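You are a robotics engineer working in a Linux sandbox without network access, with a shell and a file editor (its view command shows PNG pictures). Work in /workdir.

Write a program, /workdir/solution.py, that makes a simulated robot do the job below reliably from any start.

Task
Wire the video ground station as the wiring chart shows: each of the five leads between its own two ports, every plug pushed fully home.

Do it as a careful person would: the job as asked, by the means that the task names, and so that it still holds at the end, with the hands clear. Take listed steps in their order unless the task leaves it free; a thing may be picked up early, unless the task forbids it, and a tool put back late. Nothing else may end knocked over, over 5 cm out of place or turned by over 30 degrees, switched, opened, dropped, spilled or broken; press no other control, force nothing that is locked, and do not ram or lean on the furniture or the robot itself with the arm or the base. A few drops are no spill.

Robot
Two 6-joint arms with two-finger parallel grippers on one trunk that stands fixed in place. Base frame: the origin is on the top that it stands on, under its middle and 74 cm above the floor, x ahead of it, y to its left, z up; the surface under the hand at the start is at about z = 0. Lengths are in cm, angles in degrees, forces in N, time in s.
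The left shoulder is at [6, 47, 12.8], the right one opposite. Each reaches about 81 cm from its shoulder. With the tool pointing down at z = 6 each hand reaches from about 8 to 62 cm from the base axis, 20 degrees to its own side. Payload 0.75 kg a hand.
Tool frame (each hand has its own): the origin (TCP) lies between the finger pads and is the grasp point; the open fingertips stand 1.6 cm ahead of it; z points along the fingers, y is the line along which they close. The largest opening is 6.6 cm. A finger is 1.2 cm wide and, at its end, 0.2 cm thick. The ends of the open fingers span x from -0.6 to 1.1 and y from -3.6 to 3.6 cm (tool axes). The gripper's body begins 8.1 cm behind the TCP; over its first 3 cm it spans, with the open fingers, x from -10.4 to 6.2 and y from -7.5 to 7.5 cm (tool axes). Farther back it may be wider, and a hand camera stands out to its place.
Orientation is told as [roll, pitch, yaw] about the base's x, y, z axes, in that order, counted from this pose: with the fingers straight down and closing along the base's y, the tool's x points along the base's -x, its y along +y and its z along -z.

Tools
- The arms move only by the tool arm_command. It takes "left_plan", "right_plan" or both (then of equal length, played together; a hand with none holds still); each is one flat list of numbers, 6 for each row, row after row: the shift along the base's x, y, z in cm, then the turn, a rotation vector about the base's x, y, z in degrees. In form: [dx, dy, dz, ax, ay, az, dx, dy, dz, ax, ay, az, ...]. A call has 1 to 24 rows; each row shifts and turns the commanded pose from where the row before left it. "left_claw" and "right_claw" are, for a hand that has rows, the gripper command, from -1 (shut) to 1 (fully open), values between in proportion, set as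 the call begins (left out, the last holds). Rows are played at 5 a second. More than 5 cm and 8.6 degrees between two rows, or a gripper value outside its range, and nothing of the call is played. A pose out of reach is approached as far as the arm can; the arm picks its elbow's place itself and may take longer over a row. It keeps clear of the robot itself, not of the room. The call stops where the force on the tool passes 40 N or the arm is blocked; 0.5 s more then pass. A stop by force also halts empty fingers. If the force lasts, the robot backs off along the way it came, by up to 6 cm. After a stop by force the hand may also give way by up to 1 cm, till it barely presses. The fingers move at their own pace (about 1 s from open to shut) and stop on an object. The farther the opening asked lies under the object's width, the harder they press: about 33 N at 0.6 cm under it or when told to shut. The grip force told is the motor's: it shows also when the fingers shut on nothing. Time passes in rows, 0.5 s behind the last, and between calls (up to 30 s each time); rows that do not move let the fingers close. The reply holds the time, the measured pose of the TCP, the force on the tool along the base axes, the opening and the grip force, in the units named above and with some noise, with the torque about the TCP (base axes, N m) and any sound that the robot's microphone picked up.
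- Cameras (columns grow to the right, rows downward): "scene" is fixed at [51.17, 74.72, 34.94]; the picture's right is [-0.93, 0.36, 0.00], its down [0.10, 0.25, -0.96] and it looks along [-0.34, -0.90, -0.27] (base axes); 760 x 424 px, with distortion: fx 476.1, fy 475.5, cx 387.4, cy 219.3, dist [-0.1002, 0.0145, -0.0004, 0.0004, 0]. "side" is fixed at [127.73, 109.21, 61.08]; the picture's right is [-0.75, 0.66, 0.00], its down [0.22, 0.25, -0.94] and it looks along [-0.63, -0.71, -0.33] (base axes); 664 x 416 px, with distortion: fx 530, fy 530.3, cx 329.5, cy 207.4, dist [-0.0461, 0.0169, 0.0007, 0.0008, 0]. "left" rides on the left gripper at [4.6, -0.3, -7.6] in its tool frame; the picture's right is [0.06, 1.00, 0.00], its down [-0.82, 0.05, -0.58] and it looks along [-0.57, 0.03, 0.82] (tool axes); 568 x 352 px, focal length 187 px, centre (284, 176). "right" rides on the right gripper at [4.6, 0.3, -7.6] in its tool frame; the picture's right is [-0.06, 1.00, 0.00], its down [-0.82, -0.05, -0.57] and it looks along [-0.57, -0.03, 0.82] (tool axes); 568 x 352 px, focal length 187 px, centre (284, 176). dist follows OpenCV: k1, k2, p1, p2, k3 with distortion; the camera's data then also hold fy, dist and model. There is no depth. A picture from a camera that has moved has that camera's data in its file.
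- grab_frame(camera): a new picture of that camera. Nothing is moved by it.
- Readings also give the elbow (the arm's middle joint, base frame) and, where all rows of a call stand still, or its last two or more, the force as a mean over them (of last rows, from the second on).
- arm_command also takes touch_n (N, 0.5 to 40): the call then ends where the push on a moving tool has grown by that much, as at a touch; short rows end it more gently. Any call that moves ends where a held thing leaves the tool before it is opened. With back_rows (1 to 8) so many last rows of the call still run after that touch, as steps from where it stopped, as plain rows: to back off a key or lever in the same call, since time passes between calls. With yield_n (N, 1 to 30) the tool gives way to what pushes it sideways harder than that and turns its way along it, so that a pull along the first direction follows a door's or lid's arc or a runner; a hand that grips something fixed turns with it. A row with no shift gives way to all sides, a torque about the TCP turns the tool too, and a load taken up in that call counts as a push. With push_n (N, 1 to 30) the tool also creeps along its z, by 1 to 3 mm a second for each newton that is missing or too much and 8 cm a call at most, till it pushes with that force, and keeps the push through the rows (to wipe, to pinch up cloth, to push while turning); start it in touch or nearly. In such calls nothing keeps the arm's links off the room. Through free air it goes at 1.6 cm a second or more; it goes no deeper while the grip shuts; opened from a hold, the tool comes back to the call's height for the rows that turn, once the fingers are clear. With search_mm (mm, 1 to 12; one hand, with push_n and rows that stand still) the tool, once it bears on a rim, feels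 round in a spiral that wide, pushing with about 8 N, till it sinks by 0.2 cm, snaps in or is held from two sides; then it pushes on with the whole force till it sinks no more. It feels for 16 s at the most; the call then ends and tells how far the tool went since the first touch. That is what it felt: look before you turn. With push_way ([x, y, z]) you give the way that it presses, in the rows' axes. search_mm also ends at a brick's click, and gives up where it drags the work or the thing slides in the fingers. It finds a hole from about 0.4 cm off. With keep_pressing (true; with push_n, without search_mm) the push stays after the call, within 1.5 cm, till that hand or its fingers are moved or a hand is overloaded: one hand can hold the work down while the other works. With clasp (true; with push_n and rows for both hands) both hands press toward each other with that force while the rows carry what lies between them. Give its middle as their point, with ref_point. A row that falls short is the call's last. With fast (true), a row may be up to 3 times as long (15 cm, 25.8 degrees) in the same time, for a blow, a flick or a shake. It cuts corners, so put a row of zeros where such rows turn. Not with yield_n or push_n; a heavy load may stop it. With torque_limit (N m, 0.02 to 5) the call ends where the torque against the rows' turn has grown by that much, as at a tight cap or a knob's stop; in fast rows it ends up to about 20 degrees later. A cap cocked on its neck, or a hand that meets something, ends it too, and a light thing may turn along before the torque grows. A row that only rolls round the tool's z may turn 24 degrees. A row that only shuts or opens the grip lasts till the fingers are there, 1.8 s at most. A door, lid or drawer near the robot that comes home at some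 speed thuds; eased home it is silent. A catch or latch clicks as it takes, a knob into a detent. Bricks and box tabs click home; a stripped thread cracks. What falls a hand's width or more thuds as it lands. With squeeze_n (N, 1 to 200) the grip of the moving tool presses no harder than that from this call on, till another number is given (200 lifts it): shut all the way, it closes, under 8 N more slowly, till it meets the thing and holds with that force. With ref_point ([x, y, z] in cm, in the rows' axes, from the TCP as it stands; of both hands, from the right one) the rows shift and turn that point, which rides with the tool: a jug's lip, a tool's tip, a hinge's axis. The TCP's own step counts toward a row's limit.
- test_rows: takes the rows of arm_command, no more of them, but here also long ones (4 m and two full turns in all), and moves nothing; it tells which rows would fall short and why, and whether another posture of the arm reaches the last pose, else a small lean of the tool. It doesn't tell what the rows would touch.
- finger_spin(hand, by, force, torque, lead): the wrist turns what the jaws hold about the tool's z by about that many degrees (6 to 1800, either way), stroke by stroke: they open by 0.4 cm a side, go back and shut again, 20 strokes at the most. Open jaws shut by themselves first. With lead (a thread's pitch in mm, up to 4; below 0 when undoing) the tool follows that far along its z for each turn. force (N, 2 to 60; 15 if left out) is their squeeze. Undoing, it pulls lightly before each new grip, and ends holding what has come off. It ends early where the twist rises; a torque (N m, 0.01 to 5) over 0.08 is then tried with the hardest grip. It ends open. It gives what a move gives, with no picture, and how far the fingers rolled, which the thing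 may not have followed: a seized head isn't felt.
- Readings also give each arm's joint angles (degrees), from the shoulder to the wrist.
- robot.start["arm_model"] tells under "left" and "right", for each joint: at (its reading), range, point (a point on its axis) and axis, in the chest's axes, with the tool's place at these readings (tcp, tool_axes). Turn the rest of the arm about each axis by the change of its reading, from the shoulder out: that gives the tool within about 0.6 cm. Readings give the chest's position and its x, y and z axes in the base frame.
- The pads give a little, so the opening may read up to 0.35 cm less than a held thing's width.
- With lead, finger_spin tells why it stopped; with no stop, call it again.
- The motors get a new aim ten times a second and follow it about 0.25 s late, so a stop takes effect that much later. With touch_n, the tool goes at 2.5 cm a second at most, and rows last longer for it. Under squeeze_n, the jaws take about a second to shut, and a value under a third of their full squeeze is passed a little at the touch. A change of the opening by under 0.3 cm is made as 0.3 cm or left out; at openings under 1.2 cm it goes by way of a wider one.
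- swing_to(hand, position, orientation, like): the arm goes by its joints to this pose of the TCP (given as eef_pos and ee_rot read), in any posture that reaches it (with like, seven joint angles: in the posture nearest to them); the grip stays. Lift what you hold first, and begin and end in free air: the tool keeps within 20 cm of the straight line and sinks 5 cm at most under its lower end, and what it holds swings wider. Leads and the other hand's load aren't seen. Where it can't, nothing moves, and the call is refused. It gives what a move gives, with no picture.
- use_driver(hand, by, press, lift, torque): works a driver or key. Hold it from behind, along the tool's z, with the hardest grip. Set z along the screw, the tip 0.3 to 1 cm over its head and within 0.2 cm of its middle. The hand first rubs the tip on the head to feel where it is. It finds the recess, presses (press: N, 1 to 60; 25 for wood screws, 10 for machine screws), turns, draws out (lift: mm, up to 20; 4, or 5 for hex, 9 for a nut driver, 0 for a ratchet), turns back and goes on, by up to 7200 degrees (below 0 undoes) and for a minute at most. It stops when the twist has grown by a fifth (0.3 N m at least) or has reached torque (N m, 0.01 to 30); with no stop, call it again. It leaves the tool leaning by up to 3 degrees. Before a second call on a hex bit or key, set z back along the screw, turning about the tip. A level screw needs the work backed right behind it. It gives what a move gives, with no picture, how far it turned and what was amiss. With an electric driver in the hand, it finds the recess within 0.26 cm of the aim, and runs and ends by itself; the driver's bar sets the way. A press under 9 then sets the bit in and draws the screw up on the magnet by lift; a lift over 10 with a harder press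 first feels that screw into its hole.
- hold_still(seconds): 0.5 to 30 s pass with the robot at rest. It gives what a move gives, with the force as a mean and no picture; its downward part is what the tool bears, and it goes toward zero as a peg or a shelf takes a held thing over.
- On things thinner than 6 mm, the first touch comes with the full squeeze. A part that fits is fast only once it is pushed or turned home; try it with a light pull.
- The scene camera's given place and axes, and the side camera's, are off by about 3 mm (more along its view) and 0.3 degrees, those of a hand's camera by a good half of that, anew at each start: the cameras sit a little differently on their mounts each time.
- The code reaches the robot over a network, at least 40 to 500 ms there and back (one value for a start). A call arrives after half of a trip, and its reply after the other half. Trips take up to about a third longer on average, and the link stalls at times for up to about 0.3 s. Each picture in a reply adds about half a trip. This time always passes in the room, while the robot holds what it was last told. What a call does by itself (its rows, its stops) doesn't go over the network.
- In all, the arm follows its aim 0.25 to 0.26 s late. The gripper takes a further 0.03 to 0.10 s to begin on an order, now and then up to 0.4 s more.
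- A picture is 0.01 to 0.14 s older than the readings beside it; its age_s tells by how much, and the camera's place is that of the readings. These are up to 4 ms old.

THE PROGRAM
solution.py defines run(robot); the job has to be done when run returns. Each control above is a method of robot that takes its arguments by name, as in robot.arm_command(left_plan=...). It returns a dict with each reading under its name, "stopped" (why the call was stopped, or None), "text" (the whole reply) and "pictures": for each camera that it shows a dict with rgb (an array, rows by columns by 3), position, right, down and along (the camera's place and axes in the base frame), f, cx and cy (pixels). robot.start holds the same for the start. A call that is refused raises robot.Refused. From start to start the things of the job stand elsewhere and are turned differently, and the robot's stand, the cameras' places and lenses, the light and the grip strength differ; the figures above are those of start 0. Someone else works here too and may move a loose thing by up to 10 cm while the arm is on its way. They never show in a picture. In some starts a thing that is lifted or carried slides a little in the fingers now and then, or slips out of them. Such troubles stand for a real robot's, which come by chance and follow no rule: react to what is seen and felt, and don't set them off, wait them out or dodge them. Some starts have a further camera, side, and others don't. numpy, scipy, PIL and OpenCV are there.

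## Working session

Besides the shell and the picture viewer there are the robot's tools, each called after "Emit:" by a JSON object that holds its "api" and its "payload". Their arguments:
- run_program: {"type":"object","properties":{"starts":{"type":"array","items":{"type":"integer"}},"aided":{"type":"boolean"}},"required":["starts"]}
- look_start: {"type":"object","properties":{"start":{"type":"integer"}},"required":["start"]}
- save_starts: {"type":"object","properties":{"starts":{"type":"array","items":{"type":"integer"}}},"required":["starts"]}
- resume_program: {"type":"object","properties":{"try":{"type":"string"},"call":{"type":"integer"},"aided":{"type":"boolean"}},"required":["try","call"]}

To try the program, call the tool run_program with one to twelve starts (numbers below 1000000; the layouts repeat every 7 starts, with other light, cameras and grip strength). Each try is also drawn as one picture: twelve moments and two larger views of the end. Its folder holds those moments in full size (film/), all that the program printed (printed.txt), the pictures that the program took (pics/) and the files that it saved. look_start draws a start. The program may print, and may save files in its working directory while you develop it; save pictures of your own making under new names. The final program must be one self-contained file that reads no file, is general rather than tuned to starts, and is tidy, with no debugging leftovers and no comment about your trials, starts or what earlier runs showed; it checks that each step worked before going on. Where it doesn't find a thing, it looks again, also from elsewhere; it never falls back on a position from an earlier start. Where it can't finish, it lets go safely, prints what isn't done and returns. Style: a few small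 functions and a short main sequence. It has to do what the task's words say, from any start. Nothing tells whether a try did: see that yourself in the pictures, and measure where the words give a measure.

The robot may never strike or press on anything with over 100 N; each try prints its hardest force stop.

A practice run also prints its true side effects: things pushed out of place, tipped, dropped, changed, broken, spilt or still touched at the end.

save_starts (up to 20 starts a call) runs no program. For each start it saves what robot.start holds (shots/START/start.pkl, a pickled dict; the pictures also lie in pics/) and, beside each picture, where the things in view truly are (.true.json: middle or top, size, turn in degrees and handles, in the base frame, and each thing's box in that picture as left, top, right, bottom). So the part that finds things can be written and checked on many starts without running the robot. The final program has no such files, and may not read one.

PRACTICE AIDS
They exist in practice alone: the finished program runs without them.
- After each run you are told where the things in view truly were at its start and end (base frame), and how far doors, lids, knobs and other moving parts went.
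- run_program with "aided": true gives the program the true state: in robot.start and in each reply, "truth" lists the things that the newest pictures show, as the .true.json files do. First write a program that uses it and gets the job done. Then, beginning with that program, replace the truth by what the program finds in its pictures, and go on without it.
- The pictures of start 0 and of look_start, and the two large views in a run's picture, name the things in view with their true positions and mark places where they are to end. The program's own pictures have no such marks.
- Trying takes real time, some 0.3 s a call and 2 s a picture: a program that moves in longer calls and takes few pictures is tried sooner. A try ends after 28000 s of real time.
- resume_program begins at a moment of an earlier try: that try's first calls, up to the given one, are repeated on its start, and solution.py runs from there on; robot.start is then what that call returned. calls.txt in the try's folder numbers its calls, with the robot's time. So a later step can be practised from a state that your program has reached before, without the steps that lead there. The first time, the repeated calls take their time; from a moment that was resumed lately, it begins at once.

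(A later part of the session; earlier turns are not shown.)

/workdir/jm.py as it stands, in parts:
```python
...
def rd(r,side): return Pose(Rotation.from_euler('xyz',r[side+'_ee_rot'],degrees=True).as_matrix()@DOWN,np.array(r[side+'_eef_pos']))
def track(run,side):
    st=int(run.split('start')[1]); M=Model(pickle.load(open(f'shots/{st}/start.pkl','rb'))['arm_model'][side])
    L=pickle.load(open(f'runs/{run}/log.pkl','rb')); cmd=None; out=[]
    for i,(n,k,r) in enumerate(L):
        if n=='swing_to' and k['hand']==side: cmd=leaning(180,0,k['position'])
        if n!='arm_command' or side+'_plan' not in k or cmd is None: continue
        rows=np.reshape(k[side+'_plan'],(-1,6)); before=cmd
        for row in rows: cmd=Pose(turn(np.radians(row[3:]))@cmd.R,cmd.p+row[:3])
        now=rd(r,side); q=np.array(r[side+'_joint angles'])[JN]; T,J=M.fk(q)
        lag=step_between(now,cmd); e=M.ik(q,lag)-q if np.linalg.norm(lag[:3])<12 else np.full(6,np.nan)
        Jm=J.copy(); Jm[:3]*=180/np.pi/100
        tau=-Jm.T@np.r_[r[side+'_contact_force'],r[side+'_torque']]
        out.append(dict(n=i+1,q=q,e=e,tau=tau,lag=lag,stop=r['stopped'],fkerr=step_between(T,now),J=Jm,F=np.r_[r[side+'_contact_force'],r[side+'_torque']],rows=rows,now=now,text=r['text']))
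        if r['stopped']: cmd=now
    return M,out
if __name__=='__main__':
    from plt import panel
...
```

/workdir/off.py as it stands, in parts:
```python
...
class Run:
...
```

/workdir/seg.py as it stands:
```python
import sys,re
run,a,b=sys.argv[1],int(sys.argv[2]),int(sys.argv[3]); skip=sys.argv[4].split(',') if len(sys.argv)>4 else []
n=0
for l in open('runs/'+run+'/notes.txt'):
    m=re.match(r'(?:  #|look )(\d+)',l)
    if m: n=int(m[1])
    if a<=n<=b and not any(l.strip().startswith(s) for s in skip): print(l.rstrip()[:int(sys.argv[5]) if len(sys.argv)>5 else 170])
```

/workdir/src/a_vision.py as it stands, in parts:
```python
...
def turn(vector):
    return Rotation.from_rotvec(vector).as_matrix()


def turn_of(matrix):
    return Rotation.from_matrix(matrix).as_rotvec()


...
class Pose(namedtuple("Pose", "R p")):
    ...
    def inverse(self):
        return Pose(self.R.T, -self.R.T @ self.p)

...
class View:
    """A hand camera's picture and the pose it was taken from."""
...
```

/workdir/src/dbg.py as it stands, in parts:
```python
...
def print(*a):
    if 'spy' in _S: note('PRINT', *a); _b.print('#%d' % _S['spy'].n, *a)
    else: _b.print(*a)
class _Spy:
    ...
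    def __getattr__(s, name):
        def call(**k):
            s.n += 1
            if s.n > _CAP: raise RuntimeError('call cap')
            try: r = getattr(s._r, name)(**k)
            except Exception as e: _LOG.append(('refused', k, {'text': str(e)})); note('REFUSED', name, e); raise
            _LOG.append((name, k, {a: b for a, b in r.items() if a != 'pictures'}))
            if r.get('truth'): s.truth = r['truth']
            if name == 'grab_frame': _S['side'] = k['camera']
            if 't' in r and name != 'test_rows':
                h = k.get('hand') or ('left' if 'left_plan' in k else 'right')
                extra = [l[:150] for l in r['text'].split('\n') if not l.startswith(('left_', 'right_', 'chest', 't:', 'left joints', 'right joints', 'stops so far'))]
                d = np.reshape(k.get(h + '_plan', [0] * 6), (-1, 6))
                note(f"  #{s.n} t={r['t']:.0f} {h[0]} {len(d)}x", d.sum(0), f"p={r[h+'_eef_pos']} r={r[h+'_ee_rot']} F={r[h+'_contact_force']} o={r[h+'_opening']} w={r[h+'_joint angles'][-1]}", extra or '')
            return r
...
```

```bash
cd /workdir && python seg.py 008_start10 44 84 'cand' 175; echo; python seg.py 008_start8 405 428 'cand,#' 175
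```

```text
  #44 t=81 l 1x [ 0.    0.   -0.13  0.    0.    0.  ] p=[22.8, -1.74, 1.19] r=[2.0, -27.1, -177.5] F=[1.7, -1.5, 4.0] o=2.92 w=-121.8
  #45 t=82 l 1x [ 0.    0.   -0.13  0.    0.    0.  ] p=[22.8, -1.74, 1.19] r=[2.1, -27.2, -177.5] F=[0.6, 0.7, 4.1] o=2.92 w=-121.8
  #46 t=83 l 1x [ 0.    0.   -0.13  0.    0.    0.  ] p=[22.81, -1.76, 1.19] r=[2.1, -27.2, -177.4] F=[0.9, 1.2, 6.7] o=2.92 w=-121.8
  #47 t=84 l 1x [0.  0.  0.1 0.  0.  0. ] p=[22.81, -1.76, 1.19] r=[2.1, -27.2, -177.4] F=[-0.2, 2.0, 7.5] o=2.96 w=-121.8
bottom [ 0.05 -0.14 -0.03 -0.15 -0.14  0.23]
  #48 t=85 l 2x [0. 0. 0. 0. 0. 0.] p=[22.8, -1.67, 1.19] r=[1.9, -27.4, -177.4] F=[-3.6, 8.8, 6.3] o=1.68 w=-121.8
look 49 (750, 1246) tcp [22.95 -0.86  1.94] twist [1.5  2.66 0.84] off [0.19 0.6  0.71]
refit 0.92 [22.69 -1.17  0.54] hd 185.0 pitch -0.6 TRUE d=[-0.02 -0.07  0.04] yaw 185.0 pitch 0
held [22.71 -1.17  0.55] hd 185.0 pitch -0.2 TRUE d=[ 0.   -0.07  0.05] yaw 185.0 pitch 0
  #50 t=90 l 13x [-5.13  6.44  3.04 -0.04 -0.16 -4.97] p=[17.73, 4.58, 4.33] r=[2.4, -26.9, 177.2] F=[0.3, -0.7, 2.3] o=1.68 w=-127.6
look 51 (1373, 2322) tcp [17.86  5.36  5.04] twist [1.58 2.82 1.1 ] off [0.18 0.54 0.72]
find_tip [0.93 0.93 0.93 0.93 0.93] [ 0.   -0.    0.02] [-0.22 -0.55 -0.  ] [17.6   5.05  3.66] hd 180.1 pitch 0.0 TRUE d=[-0.01 -0.05  0.06] yaw 180.0 pitch 0
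miss [ 2.54 -0.24  0.07] [-0.53 -0.01  0.06]
  #52 t=93 l 9x [-2.48  0.17 -0.04  0.53  0.01 -0.06] p=[15.23, 4.91, 3.19] r=[0.7, -27.7, 178.0] F=[2.8, -7.8, -2.3] o=1.68 w=-126.0
miss [ 0.07 -0.11 -1.05] [1.   0.67 0.03]
  #53 t=96 l 9x [-0.06  0.1   1.01 -1.   -0.67 -0.03] p=[15.21, 4.97, 4.21] r=[1.7, -27.0, 177.5] F=[4.1, -7.3, -2.9] o=1.68 w=-125.9
miss [ 0.06 -0.07 -0.06] [ 0.09 -0.01  0.02]
  #54 t=98 l 9x [-0.04  0.05  0.04 -0.09  0.01 -0.02] p=[15.18, 5.09, 4.39] r=[1.8, -26.8, 177.4] F=[3.7, -7.5, -1.9] o=1.68 w=-125.8
miss [0.04 0.05 0.12] [-0.01 -0.21 -0.04]
  #55 t=101 l 9x [-0.02 -0.03 -0.09  0.01  0.21  0.04] p=[15.23, 5.01, 4.13] r=[1.8, -26.8, 177.2] F=[4.1, -8.0, -2.6] o=1.68 w=-126.2
miss [ 0.09 -0.02 -0.14] [-0.02 -0.2  -0.24]
  #56 t=104 l 9x [-0.06  0.03  0.09  0.02  0.2   0.24] p=[15.16, 4.97, 4.29] r=[1.9, -27.1, 177.6] F=[4.8, -7.4, -1.4] o=1.68 w=-125.8
miss [ 0.01 -0.08  0.03] [-0.07  0.09  0.22]
look 57 (1123, 2088) tcp [15.3   5.73  5.02] twist [1.69 2.77 1.13] off [0.14 0.57 0.7 ]
find_tip [0.89 0.89 0.89 0.89 0.89] [0.02 0.01 0.02] [-0.21 -0.81  0.04] [15.03  5.44  3.63] hd 180.2 pitch -0.1 TRUE d=[-0.07 -0.06  0.03] yaw 180.0 pitch 0
miss [-0.02  0.14  0.05] [0.05 0.1  0.19]
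  #58 t=107 l 9x [ 0.02 -0.11 -0.03 -0.05 -0.1  -0.19] p=[15.11, 4.97, 4.32] r=[1.8, -27.2, 177.4] F=[3.5, -7.4, -2.2] o=1.68 w=-125.9
miss [-0.08 -0.04  0.04] [ 0.11  0.14 -0.01]
lean [-0.42  0.04  0.04] [-0.11 -0.14 -0.01] [ 3.5 -7.4 -2.2] 0
  #59 t=108 l 2x [-0.25  0.03 -0.03 -0.08 -0.1   0.  ] p=[14.87, 4.96, 4.27] r=[1.9, -27.1, 177.2] F=[3.7, -7.9, -2.2] o=1.68 w=-125.9
lean [-0.18  0.05 -0.01] [-0.01 -0.05 -0.16] [ 3.7 -7.9 -2.2] 0
  #60 t=110 l 2x [-0.25  0.04  0.01 -0.01 -0.03  0.11] p=[14.64, 4.98, 4.35] r=[1.9, -27.1, 177.2] F=[3.5, -7.0, -1.4] o=1.68 w=-125.7
lean [0.05 0.03 0.07] [-0.01 -0.05 -0.16] [ 3.5 -7.  -1.4] 0
  #61 t=111 l 2x [-0.25  0.03 -0.05 -0.01 -0.03  0.11] p=[14.66, 5.05, 4.27] r=[2.0, -27.0, 177.4] F=[4.9, -7.7, -1.5] o=1.68 w=-125.7
lean [ 0.02 -0.03 -0.02] [0.07 0.06 0.09] [ 4.9 -7.7 -1.5] 0
  #62 t=112 l 2x [-0.56 -0.08  0.02  0.16  0.34 -0.68] p=[14.66, 5.06, 4.29] r=[2.1, -26.8, 177.6] F=[6.8, -7.6, -2.1] o=1.68 w=-125.5
lean [ 0.02 -0.02 -0.  ] [0.15 0.26 0.33] [ 6.8 -7.6 -2.1] 2
  #63 t=113 l 2x [-0.58 -0.08  0.01  0.22  0.48 -0.86] p=[14.66, 5.1, 4.31] r=[2.0, -26.9, 177.7] F=[6.3, -1.7, -4.3] o=1.68 w=-125.5
lean [ 0.02 -0.06  0.02] [0.06 0.17 0.38] [ 6.3 -1.7 -4.3] 4
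  #64 t=114 l 2x [-0.59 -0.1  -0.01  0.15  0.41 -0.89] p=[14.64, 5.1, 4.37] r=[2.0, -27.0, 177.6] F=[8.4, -0.2, -4.7] o=1.68 w=-125.6
lean [ 0.04 -0.07  0.08] [0.06 0.06 0.29] [ 8.4 -0.2 -4.7] 6
  #65 t=116 l 2x [-0.61 -0.04  0.01  0.16  0.34 -0.82] p=[14.67, 5.11, 4.51] r=[1.9, -27.1, 177.3] F=[9.2, 2.6, -5.4] o=1.68 w=-125.7
lean [ 0.02 -0.1   0.23] [-0.02 -0.05 -0.06] [ 9.2  2.6 -5.4] 8
  #66 t=117 l 2x [-0.56 -0.03  0.01  0.11  0.26 -0.58] p=[14.67, 5.11, 4.52] r=[1.8, -27.1, 177.4] F=[10.4, 0.9, -4.5] o=1.68 w=-125.6
lean [ 0.02 -0.1   0.24] [-0.11 -0.04 -0.01] [10.4  0.9 -4.5] 10
  #67 t=118 l 2x [-0.59 -0.02  0.01  0.04  0.27 -0.61] p=[14.67, 5.1, 4.53] r=[1.7, -27.1, 177.5] F=[12.7, -0.2, -3.3] o=1.68 w=-125.4
lean [ 0.01 -0.09  0.25] [-0.2  -0.04  0.04] [12.7 -0.2 -3.3] 12
  #68 t=120 l 2x [-0.59 -0.01  0.01 -0.02  0.27 -0.64] p=[14.67, 5.08, 4.53] r=[1.7, -27.1, 177.5] F=[16.7, -1.3, -3.3] o=1.68 w=-125.4
lean [ 0.01 -0.07  0.25] [-0.2  -0.04  0.04] [16.7 -1.3 -3.3] 14
leaned [ 0.01 -0.07  0.25] [16.7 -1.3 -3.3] 16 False None
  #69 t=121 l 5x [ 4.39  0.37  0.2  -0.64 -2.29  4.91] p=[14.64, 5.2, 4.61] r=[1.7, -27.2, 177.6] F=[-0.1, 0.3, -2.5] o=1.68 w=-125.5
look 70 (1133, 1886) tcp [14.8   5.98  5.34] twist [1.69 2.77 1.12] off [0.18 0.55 0.71]
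find_tip [0.93 0.93 0.93 0.93 0.93] [0.02 0.01 0.  ] [-0.22 -0.59  0.  ] [14.52  5.69  3.95] hd 180.1 pitch -0.2 TRUE d=[ 0.02 -0.01  0.05] yaw 180.0 pitch 0
depth [ 0.03 -0.4   0.37]
lean [ 0.03 -0.4   0.37] [-0.2  -0.22  0.04] [-0.1  0.3 -2.5] 0
  #71 t=123 l 2x [ 0.25 -0.28 -0.25 -0.14 -0.15 -0.03] p=[14.73, 5.09, 4.72] r=[2.0, -27.1, 177.3] F=[-1.5, 3.8, -1.4] o=1.68 w=-125.6
lean [-0.08 -0.06  0.45] [ 0.07 -0.04 -0.02] [-1.5  3.8 -1.4] 0
  #72 t=124 l 2x [ 0.25 -0.04 -0.32  0.05 -0.03  0.01] p=[14.86, 4.93, 4.76] r=[2.4, -26.8, 177.1] F=[-3.4, 6.2, 0.4] o=1.68 w=-125.7
lean [-0.22  0.11  0.48] [ 0.43  0.25 -0.03] [-3.4  6.2  0.4] 0
  #73 t=126 l 2x [ 0.25  0.08 -0.34  0.3   0.18  0.02] p=[15.14, 4.85, 4.38] r=[2.2, -26.8, 177.2] F=[-2.9, 6.5, 0.0] o=1.68 w=-126.0
lean [-0.5   0.18  0.1 ] [ 0.25  0.25 -0.03] [-2.9  6.5  0. ] 0
leaned [-0.5   0.18  0.1 ] [-2.9  6.5  0. ] 0 False None
  #74 t=127 l 2x [-0.23 -0.34  0.66 -0.66 -0.47 -0.08] p=[15.04, 4.72, 4.49] r=[2.2, -26.6, 177.2] F=[0.8, 2.2, -1.5] o=1.68 w=-125.6
look 75 (1146, 2018) tcp [15.2   5.49  5.2 ] twist [1.7  2.77 1.1 ] off [0.14 0.53 0.7 ]
find_tip [0.9 0.9 0.9 0.9 0.9] [0.02 0.   0.01] [-0.23 -0.76 -0.05] [14.94  5.19  3.81] hd 180.0 pitch 0.4 TRUE d=[-0.07 -0.01  0.01] yaw 180.0 pitch 1
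miss [-0.12 -0.1   0.2 ] [-0.27 -0.37 -0.09]
  #76 t=130 l 9x [ 0.09  0.06 -0.16  0.27  0.37  0.09] p=[15.28, 4.47, 4.02] r=[2.1, -26.8, 177.0] F=[3.4, -8.3, -2.1] o=1.68 w=-126.1
miss [ 0.1  -0.57 -0.27] [-0.17 -0.25 -0.3 ]
  #77 t=133 l 9x [-0.06  0.52  0.2   0.17  0.25  0.3 ] p=[15.2, 5.13, 4.35] r=[1.9, -27.3, 177.5] F=[3.7, -8.0, -2.6] o=1.68 w=-126.2
miss [0.01 0.08 0.08] [0.05 0.24 0.12]
  #78 t=136 l 9x [-0.01 -0.06 -0.05 -0.05 -0.24 -0.12] p=[15.21, 4.99, 4.33] r=[2.0, -26.9, 177.6] F=[3.6, -7.0, -2.1] o=1.68 w=-125.9
miss [ 0.03 -0.07  0.05] [-0.05 -0.17  0.26]
  #79 t=138 l 9x [-0.01  0.04 -0.04  0.05  0.17 -0.26] p=[15.26, 5.01, 4.25] r=[1.8, -27.2, 177.4] F=[4.0, -7.4, -2.4] o=1.68 w=-126.2
miss [ 0.07 -0.03 -0.02] [ 0.12  0.14 -0.04]
look 80 (1133, 2054) tcp [15.41  5.79  4.96] twist [1.68 2.79 1.11] off [0.15 0.57 0.7 ]
find_tip [0.9 0.9 0.9 0.9 0.9] [0.02 0.   0.01] [-0.2  -0.7  -0.08] [15.14  5.5   3.57] hd 180.0 pitch -0.3 TRUE d=[-0.07 -0.   -0.03] yaw 180.0 pitch 0
miss [ 0.08  0.21 -0.01] [ 0.05  0.25 -0.05]
  #81 t=142 l 9x [-0.06 -0.15  0.02 -0.05 -0.25  0.05] p=[15.03, 4.91, 4.4] r=[1.9, -26.8, 177.2] F=[2.8, -7.3, -1.7] o=1.68 w=-125.8
miss [-0.14 -0.09  0.11] [-0.01 -0.24 -0.19]
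  #82 t=144 l 9x [ 0.1   0.07 -0.09  0.01  0.24  0.19] p=[15.29, 4.93, 4.25] r=[1.8, -27.1, 177.6] F=[4.7, -7.4, -2.4] o=1.68 w=-125.9
miss [ 0.12 -0.08 -0.03] [0.11 0.05 0.17]
  #83 t=147 l 9x [-0.08  0.05  0.02 -0.11 -0.05 -0.17] p=[15.12, 4.99, 4.3] r=[1.9, -27.1, 177.3] F=[3.2, -7.0, -1.5] o=1.68 w=-126.0
miss [-0.05 -0.01  0.02] [ 0.01  0.06 -0.08]
lean [-0.45  0.01  0.02] [-0.01 -0.06 -0.08] [ 3.2 -7.  -1.5] 0
  #84 t=148 l 2x [-0.25  0.01 -0.01 -0.   -0.04  0.06] p=[14.84, 5.14, 4.27] r=[1.8, -27.1, 177.3] F=[4.5, -7.2, -1.6] o=1.68 w=-126.0
lean [-0.17 -0.14 -0.01] [-0.09 -0.06 -0.13] [ 4.5 -7.2 -1.6] 0

miss [-0.17 -0.19 -0.06] [ 0.03 -0.02  0.02]
miss [ 0.05  0.07 -0.07] [ 0.03 -0.02  0.02]
look 408 (1161, 2446) tcp [ 16.52 -11.43   4.85] twist [ 0.49  3.99 -4.4 ] off [0.13 0.74 0.96]
find_tip [0.89 0.89 0.89 0.89 0.88] [ 0.01  0.01 -0.  ] [-0.17 -0.23  0.22] [ 15.9  -11.24   3.58] hd 179.8 pitch -0.1 TRUE d=[-0.03 -0.03 -0.02] yaw 180.0 pitch 0
miss [ 0.21 -0.   -0.03] [-0.49  0.06 -0.23]
lean [-0.71  0.   -0.03] [ 0.49 -0.06 -0.23] [ 4.5  6.  -2.5] 0
lean [-0.22 -0.02  0.06] [ 0.07 -0.07 -0.46] [ 3.7  6.3 -0.7] 0
lean [-0.01 -0.02 -0.02] [-0.13 -0.06 -0.16] [ 4.3  6.5 -2.6] 0
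lean [ 0.26 -0.01  0.03] [-0.24 -0.06  0.09] [ 4.   6.3 -2.5] 0
lean [0.35 0.01 0.05] [-0.04  0.24 -0.22] [ 4.8  6.5 -3. ] 0
lean [0.38 0.01 0.06] [ 0.06  0.24 -0.27] [ 4.9  5.8 -5.8] 2
lean [ 0.38 -0.    0.06] [-0.04  0.24 -0.22] [ 6.7  3.9 -6.7] 4
lean [ 0.38 -0.01  0.06] [-0.04  0.24 -0.22] [ 9.3  4.5 -7.4] 6
lean [ 0.37 -0.    0.12] [-0.05  0.14 -0.02] [ 8.6  2.  -8.8] 8
lean [ 0.38 -0.02  0.13] [-0.15  0.14  0.14] [12.3  2.8 -6.5] 10
lean [ 0.38 -0.04  0.21] [-0.06  0.04  0.18] [13.7  4.  -9.1] 12
lean [ 0.39 -0.05  0.21] [-0.06  0.04  0.18] [16.3  5.8 -7.3] 14
lean [ 0.39 -0.06  0.21] [ 0.04 -0.06  0.04] [17.6  3.7 -7.8] 16
lean [ 0.58 -0.11  0.27] [ 0.24 -0.27 -0.36] [19.   5.2 -8.7] 18
lean [ 0.58 -0.11  0.27] [ 0.24 -0.27 -0.36] [21.1  7.7 -6.7] 18
lean [ 0.58 -0.11  0.27] [ 0.24 -0.27 -0.36] [23.5  8.2 -6.9] 20
lean [ 0.59 -0.12  0.27] [ 0.24 -0.27 -0.36] [26.2  9.6 -7.1] 22
lean [ 0.59 -0.12  0.26] [ 0.24 -0.27 -0.36] [28.6 12.5 -4.1] 24
leaned [ 0.5  -0.05  0.25] [-0.3 -2.9  1.8] 26 False stopped in row 2 (right hand): the arm was blocked; the commanded pose is now the measured one
look 427 (1086, 2235) tcp [ 15.55 -11.5    5.1 ] twist [ 0.42  4.   -4.4 ] off [0.16 0.77 0.98]
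find_tip [0.83 0.83 0.83 0.83 0.83] [-0.02 -0.02 -0.25] [-0.36  4.22 -0.41] [ 14.92 -11.31   3.83] hd 179.5 pitch -0.1 TRUE d=[-0.1  -0.    0.03] yaw 179.0 pitch 5
depth [ 0.25  0.03 -0.02]
lean [ 0.25  0.03 -0.02] [ 0.06  4.09 -0.97] [-0.3 -2.9  1.8] 0
lean [ 0.31 -0.04  0.04] [-0.44  1.44 -0.25] [-2.1 -5.6  1. ] 0
```

```bash
cd /workdir && python leans.py 008_start7 008_start9 008_start12 008_start13 | cut -c1-170
```

```text
== 008_start7
white hub 5           l #56 s6 n=15 in[0.02 0.04] end[0.35 0.06 0.34] F[ 2 -5  2]  22 False stoppe [ 0.15 -0.05  0.02] d=[-0.03 -0.05 -0.  ] yaw 180.0 pitch 0
white hub 5           l #82 s6 n=11 in[-0.02 -0.00] end[ 0.11 -0.21  0.21] F[15 -1 -4]  16 False None [ 0.01 -0.27  0.17] d=[-0.07 -0.09 -0.  ] yaw 180.0 pitch 1
white hub 5           l #106 s8 n=12 in[-0.01  0.02] end[ 0.14 -0.33  0.26] F[14  4 -6]  16 False None [ 0.00 -0.42  0.43] d=[-0.08 -0.03  0.06] yaw 180.0 pitch 0
white hub 5           l #130 s7 n=11 in[-0.05 -0.00] end[ 0.17 -0.26  0.14] F[15  0 -6]  16 False None [-0.01 -0.43 -0.03] d=[-0.1  -0.06  0.04] yaw 180.0 pitch 0
      PRINT white lead, hub 5 V: the plug does not go in
white recorder 5      r #191 s5 n=20 in[-0.01 -0.03] end[ 1.81 -0.03  1.16] F[ 0 -1  1]  22 False stoppe  d=[-0.2  -0.04  0.41] yaw 179.0 pitch 3
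      PRINT white lead, recorder 5 V: the plug has shifted in the fingers
white hub 5           l #260 s6 n=15 in[ 0.00 -0.03] end[0.61 0.09 0.28] F[ 2 -5  2]  22 False stoppe [ 0.42 -0.02  0.04] d=[-0.01  0.01  0.05] yaw 181.0 pitch 1
white hub 5           l #288 s7 n=11 in[0.02 0.02] end[ 0.19 -0.05  0.38] F[12  0 -6]  16 False None [ 0.04 -0.11  0.05] d=[-0.11 -0.    0.07] yaw 180.0 pitch 0
white hub 5           l #312 s8 n=11 in[-0.04 -0.08] end[ 0.13 -0.28  0.20] F[14  3 -6]  16 False None [-0.00 -0.33  0.31] d=[-0.08 -0.07  0.08] yaw 180.0 pitch 0
white hub 5           l #335 s7 n=15 in[ 0.04 -0.01] end[0.55 0.15 0.37] F[ 3 -6  1]  22 False stoppe [ 0.35 -0.01  0.01] d=[-0.04 -0.06  0.14] yaw 180.0 pitch 1
      PRINT white lead, hub 5 V: the plug does not go in
white recorder 5      r #409 s7 n=17 in[0.04 0.03] end[0.48 0.06 0.40] F[ 1 -3  0]  24 False stoppe [0.26 0.02 0.01] d=[ 0.01 -0.07 -0.02] yaw 180.0 pitch 0
white recorder 5      r #431 s2 n=15 in[-0.03 -0.12] end[ 0.25  0.21 -0.19] F[ 0 -2  1]  24 False stoppe [ 0.04  0.27 -0.28] d=[-0.11 -0.03  0.11] yaw 179.0 pitch 1
white recorder 5      r #460 s7 n=16 in[0.00 0.00] end[ 0.55 -0.02  0.37] F[2 1 1]  22 False stoppe [0.19 0.03 0.02] d=[-0.09 -0.03  0.1 ] yaw 180.0 pitch 1
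white recorder 5      r #488 s6 n=16 in[-0.08  0.06] end[ 0.47 -0.06  0.30] F[2 1 1]  24 False stoppe [0.24 0.03 0.03] d=[-0.16 -0.08  0.18] yaw 180.0 pitch 1
      PRINT white lead, recorder 5 V: the plug does not go in
white recorder 5      r #557 s5 n=17 in[-0.03  0.08] end[0.63 0.05 0.29] F[-1 -2 -2]  24 False stoppe [0.45 0.00 0.02] d=[-0.01 -0.02 -0.01] yaw 180.0 pitch 0
white recorder 5      r #588 s8 n=17 in[ 0.05 -0.01] end[ 0.57 -0.01  0.42] F[-1 -2  1]  22 False stoppe [0.26 0.02 0.02] d=[-0.08 -0.01  0.03] yaw 181.0 pitch 1
white recorder 5      r #617 s7 n=16 in[0.04 0.04] end[ 0.57 -0.01  0.47] F[1 0 1]  22 False stoppe [0.21 0.01 0.03] d=[-0.09 -0.09  0.15] yaw 181.0 pitch 2
white recorder 5      r #643 s5 n=16 in[-0.03 -0.08] end[ 0.84 -0.04  0.55] F[0 1 0]  22 False stoppe [0.28 0.07 1.65] d=[-0.1  -0.1   0.29] yaw 182.0 pitch 2
      PRINT white lead, recorder 5 V: the plug does not go in
white recorder 5      r #710 s6 n=16 in[-0.01 -0.00] end[0.62 0.08 0.35] F[ 0 -1 -2]  24 False stoppe [ 0.42  0.00 -0.01] d=[-0.03 -0.    0.02] yaw 180.0 pitch 0
white recorder 5      r #736 s5 n=17 in[-0.06 -0.00] end[ 0.48 -0.02  0.37] F[2 1 0]  24 False stoppe [0.26 0.03 0.01] d=[-0.1  -0.08  0.04] yaw 180.0 pitch 1
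white recorder 5      r #766 s8 n=17 in[0.02 0.06] end[0.72 0.01 0.78] F[2 1 2]  22 False stoppe [0.26 0.20 1.45] d=[-0.09 -0.06  0.12] yaw 181.0 pitch 1
white recorder 5      r #797 s7 n=18 in[-0.03 -0.03] end[1.76 0.23 0.53] F[-1 -3 -1]  24 False stoppe  d=[-0.3  -0.03  0.28] yaw 179.0 pitch 20
      PRINT white lead, recorder 5 V: the plug has shifted in the fingers
white recorder 5      r #856 s5 n=16 in[-0.03 -0.02] end[0.59 0.08 0.26] F[-1 -2  0]  24 False stoppe [0.39 0.01 0.03] d=[-0.07 -0.04 -0.  ] yaw 180.0 pitch 2
== 008_start9
white recorder 5      r #52 s8 n=10 in[ 0.03 -0.00] end[0.07 0.08 0.27] F[12 -2 -6]  16 False None [0.16 0.03 0.04] d=[-0.06 -0.09  0.05] yaw 180.0 pitch 0
white recorder 5      r #67 s2 n=12 in[0.07 0.02] end[ 0.14 -0.00 -0.13] F[17  4  2]  16 False None [ 0.08 -0.02 -0.01] d=[-0.08 -0.08  0.07] yaw 181.0 pitch 3
white recorder 5      r #90 s4 n=11 in[-0.03  0.01] end[-0.17  0.21  0.22] F[14 -2 -4]  16 False None [0.04 0.17 0.51] d=[-0.09 -0.08  0.04] yaw 181.0 pitch 1
white recorder 5      r #112 s6 n=14 in[0.05 0.11] end[1.11 0.05 0.34] F[21  4  0]  20 True None  d=[-0.07 -0.05  0.  ] yaw 181.0 pitch 1
white hub 5           l #162 s7 n=17 in[0.01 0.02] end[ 0.46 -0.21  0.19] F[ 0 -2  1]  22 False stoppe [ 0.44 -0.02  0.01] d=[ 0.01 -0.03  0.05] yaw 180.0 pitch 0
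white hub 5           l #192 s7 n=13 in[-0.00  0.07] end[ 0.94 -0.19  0.06] F[18 -6 -5]  16 True None  d=[-0.03 -0.07  0.04] yaw 180.0 pitch 0
red hub 12            r #237 s6 n=11 in[-0.05  0.03] end[-0.01  0.12  0.25] F[12  2 -8]  16 False None [0.13 0.03 0.03] d=[-0.04 -0.08  0.03] yaw 180.0 pitch -1
red hub 12            r #263 s9 n=14 in[-0.03  0.04] end[ 0.23 -0.04  0.51] F[ 0 -1  3]  20 False stoppe [ 0.05 -0.01  0.05] d=[-0.14 -0.05  0.08] yaw 181.0 pitch 1
red hub 12            r #286 s6 n=12 in[ 0.01 -0.04] end[0.10 0.10 0.19] F[14  0 -6]  16 False None  d=[-0.21 -0.08  0.16] yaw 180.0 pitch 1
      PRINT red lead, hub 12 V: the plug has shifted in the fingers
red hub 12            l #350 s9 n=13 in[0.01 0.05] end[ 1.01 -0.18  0.06] F[16 -3 -7]  16 True None  d=[-0.03 -0.09 -0.01] yaw 179.0 pitch 0
      PRINT red lead, monitor 12 V: the fingers did not close on the plug alone
red monitor 12        r #418 s6 n=19 in[-0.00  0.03] end[0.45 0.11 0.12] F[32  9 -5]  28 False None [ 0.60 -0.01  0.04] d=[-0.03 -0.08  0.03] yaw 180.0 pitch 4
red monitor 12        r #450 s5 n=18 in[-0.07 -0.02] end[0.41 0.03 0.27] F[30  8 -5]  28 False None [ 0.32 -0.02  0.03] d=[-0.15 -0.05  0.08] yaw 180.0 pitch 3
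red monitor 12        r #476 s4 n=21 in[-0.04 -0.08] end[1.06 0.03 0.76] F[26  0  1]  28 False None  d=[-0.19 -0.05  0.05] yaw 180.0 pitch 3
      PRINT red lead, monitor 12 V: the plug has shifted in the fingers
red monitor 12        r #542 s7 n=12 in[0.02 0.09] end[0.63 0.06 0.10] F[21  7 -2]  12 True None  d=[0.16 0.01 0.13] yaw 180.0 pitch 1
blue recorder OUT     r #591 s7 n=12 in[0.04 0.09] end[0.18 0.08 0.12] F[17  5 -4]  16 False None [ 0.30 -0.01  0.03] d=[-0.17  0.01 -0.02] yaw 179.0 pitch 2
blue recorder OUT     r #617 s9 n=11 in[ 0.03 -0.06] end[0.18 0.00 0.10] F[15  2 -8]  16 False None [ 0.25  0.04 -0.02] d=[-0.12 -0.07 -0.01] yaw 180.0 pitch 2
blue recorder OUT     r #638 s6 n=12 in[0.06 0.17] end[0.13 0.04 0.30] F[20  5 -4]  16 False None  d=[-0.01 -0.02  0.32] yaw 181.0 pitch 3
      PRINT blue lead, recorder OUT: the plug has shifted in the fingers
blue recorder OUT     r #694 s4 n=24 in[0.04 0.00] end[-0.23 -0.01 -0.04] F[0 3 0]  0 False stopped [-0.12  0.10  0.21] d=[-0.12 -0.02 -0.27] yaw 180.0 pitch -1
blue recorder OUT     r #729 s6 n=24 in[-0.01  0.07] end[-0.26 -0.08 -0.09] F[1 2 1]  0 False stopped [-0.03  0.01  0.03] d=[-0.13  0.04 -0.32] yaw 182.0 pitch -4
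blue recorder OUT     r #764 s8 n=24 in[ 0.01 -0.02] end[-0.16 -0.03 -0.15] F[1 3 1]  0 False stopped [-0.10 -0.03  0.38] d=[-0.15 -0.03 -0.3 ] yaw 181.0 pitch -4
blue recorder OUT     r #798 s7 n=23 in[-0.06 -0.01] end[-0.24 -0.03  0.02] F[2 3 1]  0 False stopped [ 0.14 -0.09 -0.32] d=[-0.32  0.04 -0.32] yaw 183.0 pitch -5
      PRINT blue lead, recorder OUT: the plug does not go in
      PRINT blue lead, recorder OUT: the plug is not where it was seen
== 008_start12
white recorder 5      r #55 s7 n=11 in[0.08 0.12] end[0.09 0.08 0.12] F[15  1 -3]  16 False None [0.30 0.03 0.00] d=[-0.03  0.02  0.04] yaw 180.0 pitch 1
white recorder 5      r #80 s9 n=12 in[ 0.04 -0.11] end[0.20 0.16 0.26] F[18  2 -4]  16 False None [ 0.25 -0.01  0.02] d=[-0.06 -0.06  0.11] yaw 180.0 pitch 2
white recorder 5      r #106 s8 n=10 in[0.06 0.04] end[-0.10  0.15  0.26] F[12 -7  2]  16 False None [0.02 0.05 1.22] d=[-0.01  0.01  0.2 ] yaw 181.0 pitch 2
white recorder 5      r #125 s6 n=11 in[-0.09  0.08] end[0.20 0.06 0.09] F[16  2 -2]  16 False None [ 0.26 -0.05  0.02] d=[-0.06 -0.06  0.16] yaw 181.0 pitch 2
      PRINT white lead, recorder 5 V: the plug does not go in
white hub 5           l #191 s8 n=16 in[-0.00 -0.01] end[ 0.93 -0.23  0.14] F[23 -3 -6]  22 True None  d=[ 0.02 -0.06  0.05] yaw 180.0 pitch 0
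white recorder 5      r #239 s5 n=11 in[ 0.02 -0.03] end[0.11 0.19 0.13] F[14  0 -6]  16 False None [0.32 0.00 0.04] d=[-0.05 -0.01  0.01] yaw 180.0 pitch 0
white recorder 5      r #260 s5 n=11 in[-0.00 -0.04] end[0.10 0.12 0.22] F[14  0 -7]  16 False None [0.09 0.01 0.05] d=[ 0.03 -0.05  0.13] yaw 180.0 pitch 1
white recorder 5      r #276 s2 n=13 in[ 0.00 -0.03] end[ 0.11  0.04 -0.17] F[19  4  3]  16 False None [ 0.29 -0.05  0.05] d=[ 0.02 -0.08  0.19] yaw 180.0 pitch 2
white recorder 5      r #302 s5 n=11 in[0.04 0.16] end[0.13 0.09 0.16] F[13 -5 -1]  16 False None [ 0.30 -0.03  0.05] d=[-0.05  0.    0.23] yaw 181.0 pitch 1
      PRINT white lead, recorder 5 V: the plug does not go in
white recorder 5      r #367 s7 n=12 in[ 0.02 -0.02] end[0.03 0.17 0.08] F[14 -3 -4]  16 False None [ 0.18 -0.00  0.07] d=[0.03 0.01 0.31] yaw 179.0 pitch -2
white recorder 5      r #393 s9 n=11 in[0.04 0.22] end[0.11 0.12 0.26] F[13 -7 -1]  16 False None [0.24 0.01 0.02] d=[-0.02 -0.07  0.32] yaw 180.0 pitch 1
white recorder 5      r #417 s7 n=11 in[0.03 0.26] end[0.09 0.00 0.32] F[19  7  0]  16 False None [0.09 0.04 1.11] d=[-0.11 -0.03  0.46] yaw 179.0 pitch 14
white recorder 5      r #439 s7 n=17 in[0.12 0.18] end[ 1.32 -0.18  0.35] F[2 6 1]  24 False stoppe  d=[-0.1  -0.04  0.52] yaw 177.0 pitch 14
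      PRINT white lead, recorder 5 V: the plug has shifted in the fingers
white recorder 5      r #507 s11 n=16 in[0.07 0.08] end[ 0.34 -0.03  0.09] F[2 5 2]  24 False stoppe [ 0.53 -0.02  0.05] d=[-0.04 -0.01  0.05] yaw 180.0 pitch 0
white recorder 5      r #537 s8 n=11 in[0.06 0.03] end[0.10 0.13 0.05] F[14  0 -5]  16 False None [0.32 0.01 0.06] d=[-0.04 -0.04  0.23] yaw 180.0 pitch 1
white recorder 5      r #564 s11 n=11 in[-0.00 -0.04] end[0.13 0.18 0.19] F[16  3 -4]  16 False None [0.18 0.02 0.06] d=[ 0.01 -0.06  0.24] yaw 180.0 pitch 2
white recorder 5      r #585 s5 n=11 in[ 0.03 -0.01] end[0.17 0.09 0.19] F[15  1 -4]  16 False None [ 0.25 -0.00  0.12] d=[ 0.06 -0.05  0.34] yaw 181.0 pitch 3
      PRINT white lead, recorder 5 V: the plug does not go in
white recorder 5      r #644 s6 n=11 in[0.00 0.01] end[0.12 0.17 0.03] F[15  0 -6]  16 False None [0.32 0.04 0.10] d=[ 0.01 -0.07  0.05] yaw 180.0 pitch 1
white recorder 5      r #665 s6 n=12 in[0.11 0.12] end[0.13 0.15 0.12] F[18 -1  1]  16 False None [ 0.32 -0.04  0.02] d=[-0.01 -0.02 -0.  ] yaw 180.0 pitch 2
white recorder 5      r #694 s10 n=13 in[0.08 0.07] end[0.85 0.10 0.19] F[20 -1  1]  20 True None  d=[-0.07  0.01  0.07] yaw 180.0 pitch 1
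red hub 12            r #749 s10 n=14 in[0.05 0.17] end[0.47 0.01 0.15] F[ 2  8 -1]  18 False stoppe [ 0.68 -0.03  0.03] d=[-0.04 -0.05  0.05] yaw 179.0 pitch 2
red hub 12            r #773 s5 n=13 in[0.00 0.09] end[0.81 0.15 0.04] F[17 -3  2]  18 True None  d=[-0.05 -0.08  0.02] yaw 180.0 pitch 4
red monitor 12        r #823 s5 n=19 in[-0.07 -0.01] end[0.58 0.16 0.24] F[26  3 -7]  28 False None [ 0.70 -0.04 -0.19] d=[ 0.01 -0.02 -0.07] yaw 181.0 pitch 2
red monitor 12        r #857 s8 n=20 in[-0.05  0.12] end[ 1.02  0.17 -0.05] F[33  7 -4]  26 True None  d=[-0.07 -0.06  0.16] yaw 181.0 pitch 0
== 008_start13
white recorder 5      r #58 s7 n=16 in[-0.00 -0.00] end[0.21 0.31 0.17] F[-2 -4  0]  24 False stoppe [0.05 0.51 0.07] d=[-0.05 -0.02  0.04] yaw 180.0 pitch 0
white recorder 5      r #78 s2 n=14 in[-0.30  0.12] end[ 1.24 -0.29  0.09] F[19  7 -3]  18 True None  d=[-0.05 -0.04 -0.  ] yaw 180.0 pitch 0
white hub 5           l #128 s5 n=15 in[-0.01  0.01] end[0.66 0.03 0.27] F[ 2 -5  1]  22 False stoppe [ 0.51  0.06 -0.15] d=[-0.02 -0.1  -0.03] yaw 180.0 pitch 0
white hub 5           l #154 s6 n=16 in[-0.01  0.03] end[ 0.27 -0.23  0.17] F[ 2 -4  0]  24 False stoppe [ 0.08 -0.27  0.10] d=[-0.06 -0.04 -0.01] yaw 179.0 pitch -1
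white hub 5           l #181 s5 n=15 in[0.05 0.03] end[0.41 0.05 0.43] F[ 2 -5  1]  22 False stoppe [ 0.02  0.00 -0.14] d=[-0.03 -0.08 -0.02] yaw 179.0 pitch -1
white hub 5           l #206 s5 n=16 in[-0.05  0.06] end[0.62 0.04 0.40] F[ 2 -4  2]  22 False stoppe [0.36 0.22 0.85] d=[-0.13 -0.08  0.03] yaw 180.0 pitch 0
      PRINT white lead, hub 5 V: the plug does not go in
white hub 5           l #275 s7 n=15 in[0.03 0.09] end[ 0.47 -0.03  0.35] F[ 3 -6  3]  22 False stoppe [ 0.26 -0.01  0.02] d=[-0.12 -0.03 -0.03] yaw 181.0 pitch 3
white hub 5           l #303 s8 n=18 in[0.07 0.07] end[0.51 0.02 0.43] F[ 6 -6  2]  28 False None [-6.03 -0.27  0.44] d=[-0.16 -0.06 -0.01] yaw 180.0 pitch 3
white hub 5           l #328 s5 n=16 in[ 0.01 -0.04] end[ 0.50 -0.01  0.36] F[ 4 -6  2]  24 False stoppe [ 0.18 -0.04 -0.00] d=[-0.15 -0.07  0.05] yaw 182.0 pitch 6
white hub 5           l #355 s6 n=14 in[-0.08  0.06] end[ 1.13 -0.05  0.18] F[19 -7 -4]  16 True None  d=[-0.26 -0.02  0.15] yaw 181.0 pitch 3
red hub 12            r #408 s9 n=14 in[0.07 0.04] end[0.18 0.18 0.34] F[-2 -9 -2]  20 False stoppe [0.05 0.41 0.23] d=[ 0.01 -0.06 -0.02] yaw 180.0 pitch 3
red hub 12            r #433 s7 n=14 in[0.03 0.04] end[0.31 0.04 0.41] F[-2 -7 -1]  20 False stoppe [0.27 0.21 0.14] d=[ 0.01 -0.01  0.02] yaw 179.0 pitch 0
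red hub 12            r #459 s8 n=14 in[-0.01 -0.00] end[0.28 0.31 0.45] F[-4 -7 -1]  18 False stoppe [0.17 0.57 0.40] d=[-0.1  -0.04  0.05] yaw 180.0 pitch 6
red hub 12            r #486 s9 n=14 in[-0.03 -0.03] end[0.28 0.36 0.18] F[-4 -8  0]  20 False stoppe [ 0.19  0.51 -0.25] d=[-0.02 -0.01 -0.  ] yaw 180.0 pitch 3
      PRINT red lead, hub 12 V: the plug does not go in
red monitor 12        r #556 s9 n=20 in[-0.05  0.06] end[ 1.09 -0.27  0.34] F[32 13 -6]  28 False None [ 0.73 -0.01 -0.01] d=[ 0.02 -0.05  0.01] yaw 180.0 pitch 1
red monitor 12        r #597 s0 n=10 in[0.01 0.14] end[ 1.41 -0.25  0.18] F[19  9 -3]  16 True None  d=[-0.03 -0.02  0.02] yaw 181.0 pitch -4
red hub 12            l #644 s5 n=14 in[0.02 0.02] end[ 0.95 -0.09  0.18] F[ 22 -10  -2]  18 True None  d=[-0.11 -0.03 -0.02] yaw 181.0 pitch 1
blue recorder OUT     r #693 s6 n=17 in[-0.08  0.02] end[ 0.77 -0.14  0.31] F[-1 -2  1]  26 False stoppe [ 0.53  0.00 -0.02] d=[-0.12 -0.06 -0.02] yaw 180.0 pitch 0
blue recorder OUT     r #725 s8 n=17 in[0.02 0.02] end[0.26 0.29 0.22] F[ 0 -2  0]  26 False stoppe [0.12 0.55 0.03] d=[-0.18 -0.06  0.03] yaw 180.0 pitch 1
blue recorder OUT     r #756 s9 n=16 in[-0.03  0.09] end[0.34 0.25 0.25] F[-2 -3  0]  26 False stoppe [0.12 0.51 0.18] d=[-0.16 -0.09 -0.  ] yaw 180.0 pitch 2
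blue recorder OUT     r #784 s7 n=17 in[-0.10  0.02] end[0.25 0.31 0.28] F[-2 -2  0]  26 False stoppe [ 0.12  0.51 -0.01] d=[-0.3  -0.07  0.03] yaw 180.0 pitch 1
      PRINT blue lead, recorder OUT: the plug does not go in
blue recorder OUT     r #854 s7 n=17 in[-0.07  0.03] end[0.37 0.29 0.21] F[ 0 -3  0]  26 False stoppe [ 0.11  0.53 -0.05] d=[-0.05 -0.07  0.04] yaw 180.0 pitch 2
blue recorder OUT     r #883 s7 n=17 in[0.03 0.03] end[0.28 0.21 0.14] F[ 0 -3  0]  26 False stoppe  d=[-0.16  0.01  0.04] yaw 180.0 pitch 3
```

```bash
cd /workdir && cat > t19.py <<'E'
exec(open('jm.py').read().split("if __name__")[0])
import json,sys
for run in sys.argv[1:]:
    R=Run(run); st=int(run.split('start')[1]); S=pickle.load(open(f'shots/{st}/start.pkl','rb'))
    for side in ('left','right'):
        m0=rd(S,side).inverse()@View(S['pictures'][side]).pose
        out=[];last=None
        for i,(n,k,r) in enumerate(R.L):
            if n in('arm_command','swing_to'): last=r
            if n=='grab_frame' and k['camera']==side and i+1 in R.m:
                d=json.load(open(R.m[i+1].replace('.png','.json'))); A=np.array([d['right'],d['down'],d['along']]).T
                cam=Pose(turn(turn_of(A)),np.array(d['position'])); m=rd(last,side).inverse()@cam
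                out.append(np.r_[m.p,np.degrees(turn_of(m.R@m0.R.T)),(cam@m0.inverse()).p-rd(last,side).p])
        out=np.array(out); print(run,side,len(out),'start',m0.p,'later',np.median(out,0),'sd',np.std(out,0))
print(R.L[3][2]); print(d)
E
python t19.py 008_start10 008_start11 008_start13 008_start7 008_start8 007_start1; grep -h "^port" runs/008_*/notes.txt
```

```text
008_start10 left 119 start [ 4.65 -0.17 -7.58] later [ 4.63 -0.38 -7.59 -0.01 -0.06  0.04 -0.01  0.21  0.02] sd [0.02 0.02 0.02 0.03 0.04 0.04 0.03 0.02 0.02]
008_start10 right 22 start [ 4.54  0.34 -7.6 ] later [ 4.74  0.24 -7.62 -0.01 -0.05  0.05  0.16  0.13 -0.06] sd [0.01 0.02 0.02 0.03 0.03 0.03 0.03 0.02 0.02]
008_start11 left 17 start [ 4.69 -0.33 -7.6 ] later [ 4.62 -0.21 -7.59 -0.3   0.19  0.05 -0.03 -0.17  0.01] sd [0.02 0.02 0.01 0.03 0.05 0.03 0.02 0.01 0.02]
008_start11 right 126 start [ 4.72  0.27 -7.59] later [ 4.58  0.28 -7.55 -0.25  0.13  0.11 -0.13 -0.04  0.01] sd [0.02 0.02 0.02 0.04 0.04 0.03 0.02 0.02 0.02]
008_start13 left 50 start [ 4.55 -0.24 -7.61] later [ 4.73 -0.31 -7.64 -0.26  0.04  0.04  0.17  0.05 -0.08] sd [0.02 0.02 0.02 0.04 0.04 0.05 0.02 0.02 0.03]
008_start13 right 80 start [ 4.55  0.18 -7.61] later [ 4.72  0.36 -7.62 -0.29  0.09  0.08  0.15 -0.21 -0.1 ] sd [0.02 0.02 0.02 0.05 0.03 0.04 0.02 0.02 0.02]
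008_start7 left 44 start [ 4.58 -0.19 -7.6 ] later [ 4.7  -0.35 -7.62  0.08  0.09 -0.06  0.13  0.15 -0.04] sd [0.02 0.02 0.02 0.04 0.05 0.04 0.02 0.02 0.02]
008_start7 right 83 start [ 4.56  0.27 -7.59] later [ 4.73  0.31 -7.63 -0.01  0.04 -0.02  0.16 -0.04 -0.07] sd [0.02 0.02 0.02 0.04 0.04 0.03 0.02 0.02 0.02]
008_start8 left 53 start [ 4.56 -0.23 -7.6 ] later [ 4.71 -0.35 -7.62 -0.12  0.05  0.04  0.15  0.1  -0.06] sd [0.02 0.02 0.02 0.04 0.03 0.03 0.02 0.03 0.02]
008_start8 right 92 start [ 4.51  0.23 -7.58] later [ 4.74  0.33 -7.61 -0.16  0.02  0.03  0.23 -0.1  -0.07] sd [0.02 0.02 0.02 0.03 0.05 0.03 0.02 0.05 0.02]
007_start1 left 155 start [ 4.72 -0.33 -7.59] later [ 4.59 -0.22 -7.57  0.07 -0.02  0.01 -0.13 -0.1   0.04] sd [0.02 0.02 0.02 0.04 0.04 0.04 0.02 0.02 0.02]
007_start1 right 127 start [ 4.72  0.32 -7.58] later [ 4.58  0.22 -7.56  0.05 -0.01  0.01 -0.15  0.08  0.02] sd [0.03 0.02 0.02 0.04 0.03 0.04 0.02 0.02 0.02]
{'stopped': None, 'text': 'taken', 'taken': '', 'truth': [{'name': 'blue lead', 'centre': [32.2, -22.7, 0.4], 'corners': [[23.8, -22.1, 0.6], [24.5, -28.5, 0.6], [38.4, -23.6, 0.3], [37.3, -18.2, 0.7]], 'top_z': 0.7}, {'name': 'blue plug', 'centre': [22.5, -29.2, 0.6], 'size': [2.1, 1.2, 4.7], 'yaw': 109.0, 'tilt': 90, 'foot_top_z': [0.0, 1.2]}, {'name': 'blue plug', 'centre': [21.8, -22.9, 0.6], 'size': [2.1, 1.2, 4.7], 'yaw': 111.0, 'tilt': 90, 'foot_top_z': [0.0, 1.2]}, {'name': 'red lead', 'centre': [29.5, -14.7, 0.3], 'corners': [[19.9, -12.5, 0.6], [22.1, -18.0, 0.7], [36.0, -16.8, 0.2], [34.1, -10.8, 0.2]], 'top_z': 0.7}, {'name': 'red plug', 'centre': [19.9, -18.0, 0.7], 'size': [1.3, 1.3, 4.8], 'yaw': 90.0, 'tilt': 90, 'foot_top_z': [0.0, 1.3]}, {'name': 'red plug', 'centre': [17.7, -12.7, 0.6], 'size': [1.3, 1.3, 4.8], 'yaw': 94.0,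 'tilt': 90, 'foot_top_z': [0.0, 1.3]}, {'name': 'white lead', 'centre': [30.7, -2.3, 0.2], 'corners': [[21.8, -0.8, 0.5], [22.9, -6.9, 0.5], [36.4, -4.9, 0.2], [35.6, 1.9, 0.2]], 'top_z': 0.5}, {'name': 'white plug', 'centre': [20.8, -7.3, 0.5], 'size': [1.8, 1.1, 4.7], 'yaw': 100.0, 'tilt': 90, 'foot_top_z': [-0.1, 1.1]}, {'name': 'white plug', 'centre': [19.7, -1.2, 0.5], 'size': [1.8, 1.1, 4.7], 'yaw': 100.0, 'tilt': 90, 'foot_top_z': [-0.1, 1.1]}, {'name': 'yellow lead', 'centre': [30.4, 13.5, 0.3], 'corners': [[21.1, 15.1, 0.6], [22.8, 9.2, 0.6], [36.9, 12.0, 0.2], [35.5, 17.3, 0.2]], 'top_z': 0.6}, {'name': 'yellow plug', 'centre': [20.5, 8.5, 0.6], 'size': [1.3, 1.3, 5.2], 'yaw': 106.0, 'tilt': 90, 'foot_top_z': [0.0, 1.3]}, {'name': 'yellow plug', 'centre': [18.8, 14.4, 0.6], 'size': [1.3, 1.3, 5.2], 'yaw': 106.0, 'tilt': 90, 'foot_top_z': [0.0, 1.3]}, {'name': 'green lead', 'centre': [36.6, 22.4, 0.2], 'corners': [[27.6, 23.9, 0.6], [28.7, 17.8, 0.6], [42.2, 19.8, 0.2], [41.4, 26.7, 0.2]], 'top_z': 0.6}, {'name': 'green plug', 'centre': [26.6, 17.4, 0.6], 'size': [1.3, 1.3, 4.8], 'yaw': 100.0, 'tilt': 90, 'foot_top_z': [0.0, 1.3]}, {'name': 'green plug', 'centre': [25.5, 23.5, 0.6], 'size': [1.3, 1.3, 4.8], 'yaw': 100.0, 'tilt': 90, 'foot_top_z': [0.0, 1.3]}, {'name': 'wiring chart', 'centre': [-19.6, 7.2, 13.3], 'size': [42.0, 19.3, 26.5], 'yaw': 87.0, 'tilt': 0, 'foot_top_z': [0.0, 26.5]}]}
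{'position': [21.66, -3.38, 8.59], 'right': [-0.0169, -0.9995, 0.0281], 'down': [-0.5654, 0.0327, 0.8241], 'along': [-0.8246, -0.0019, -0.5656], 'f': 187.2, 'cx': 284.0, 'cy': 176.0, 'age_s': 0.085}
port [12.    3.39  3.59]
port [12.01  8.36  3.6 ]
port [12.01  8.37  3.6 ]
port [12.01  3.36  3.6 ]
port [12.    3.36  3.6 ]
port [12.    3.36  3.6 ]
port [12.01  8.37  3.6 ]
port [12.01  3.37  3.6 ]
port [12.01  8.36  3.6 ]
port [12.01  3.37  3.6 ]
port [12.    8.37  3.6 ]
port [12.01  8.38  3.61]
port [12.    3.36  3.6 ]
port [12.01  3.36  3.6 ]
```

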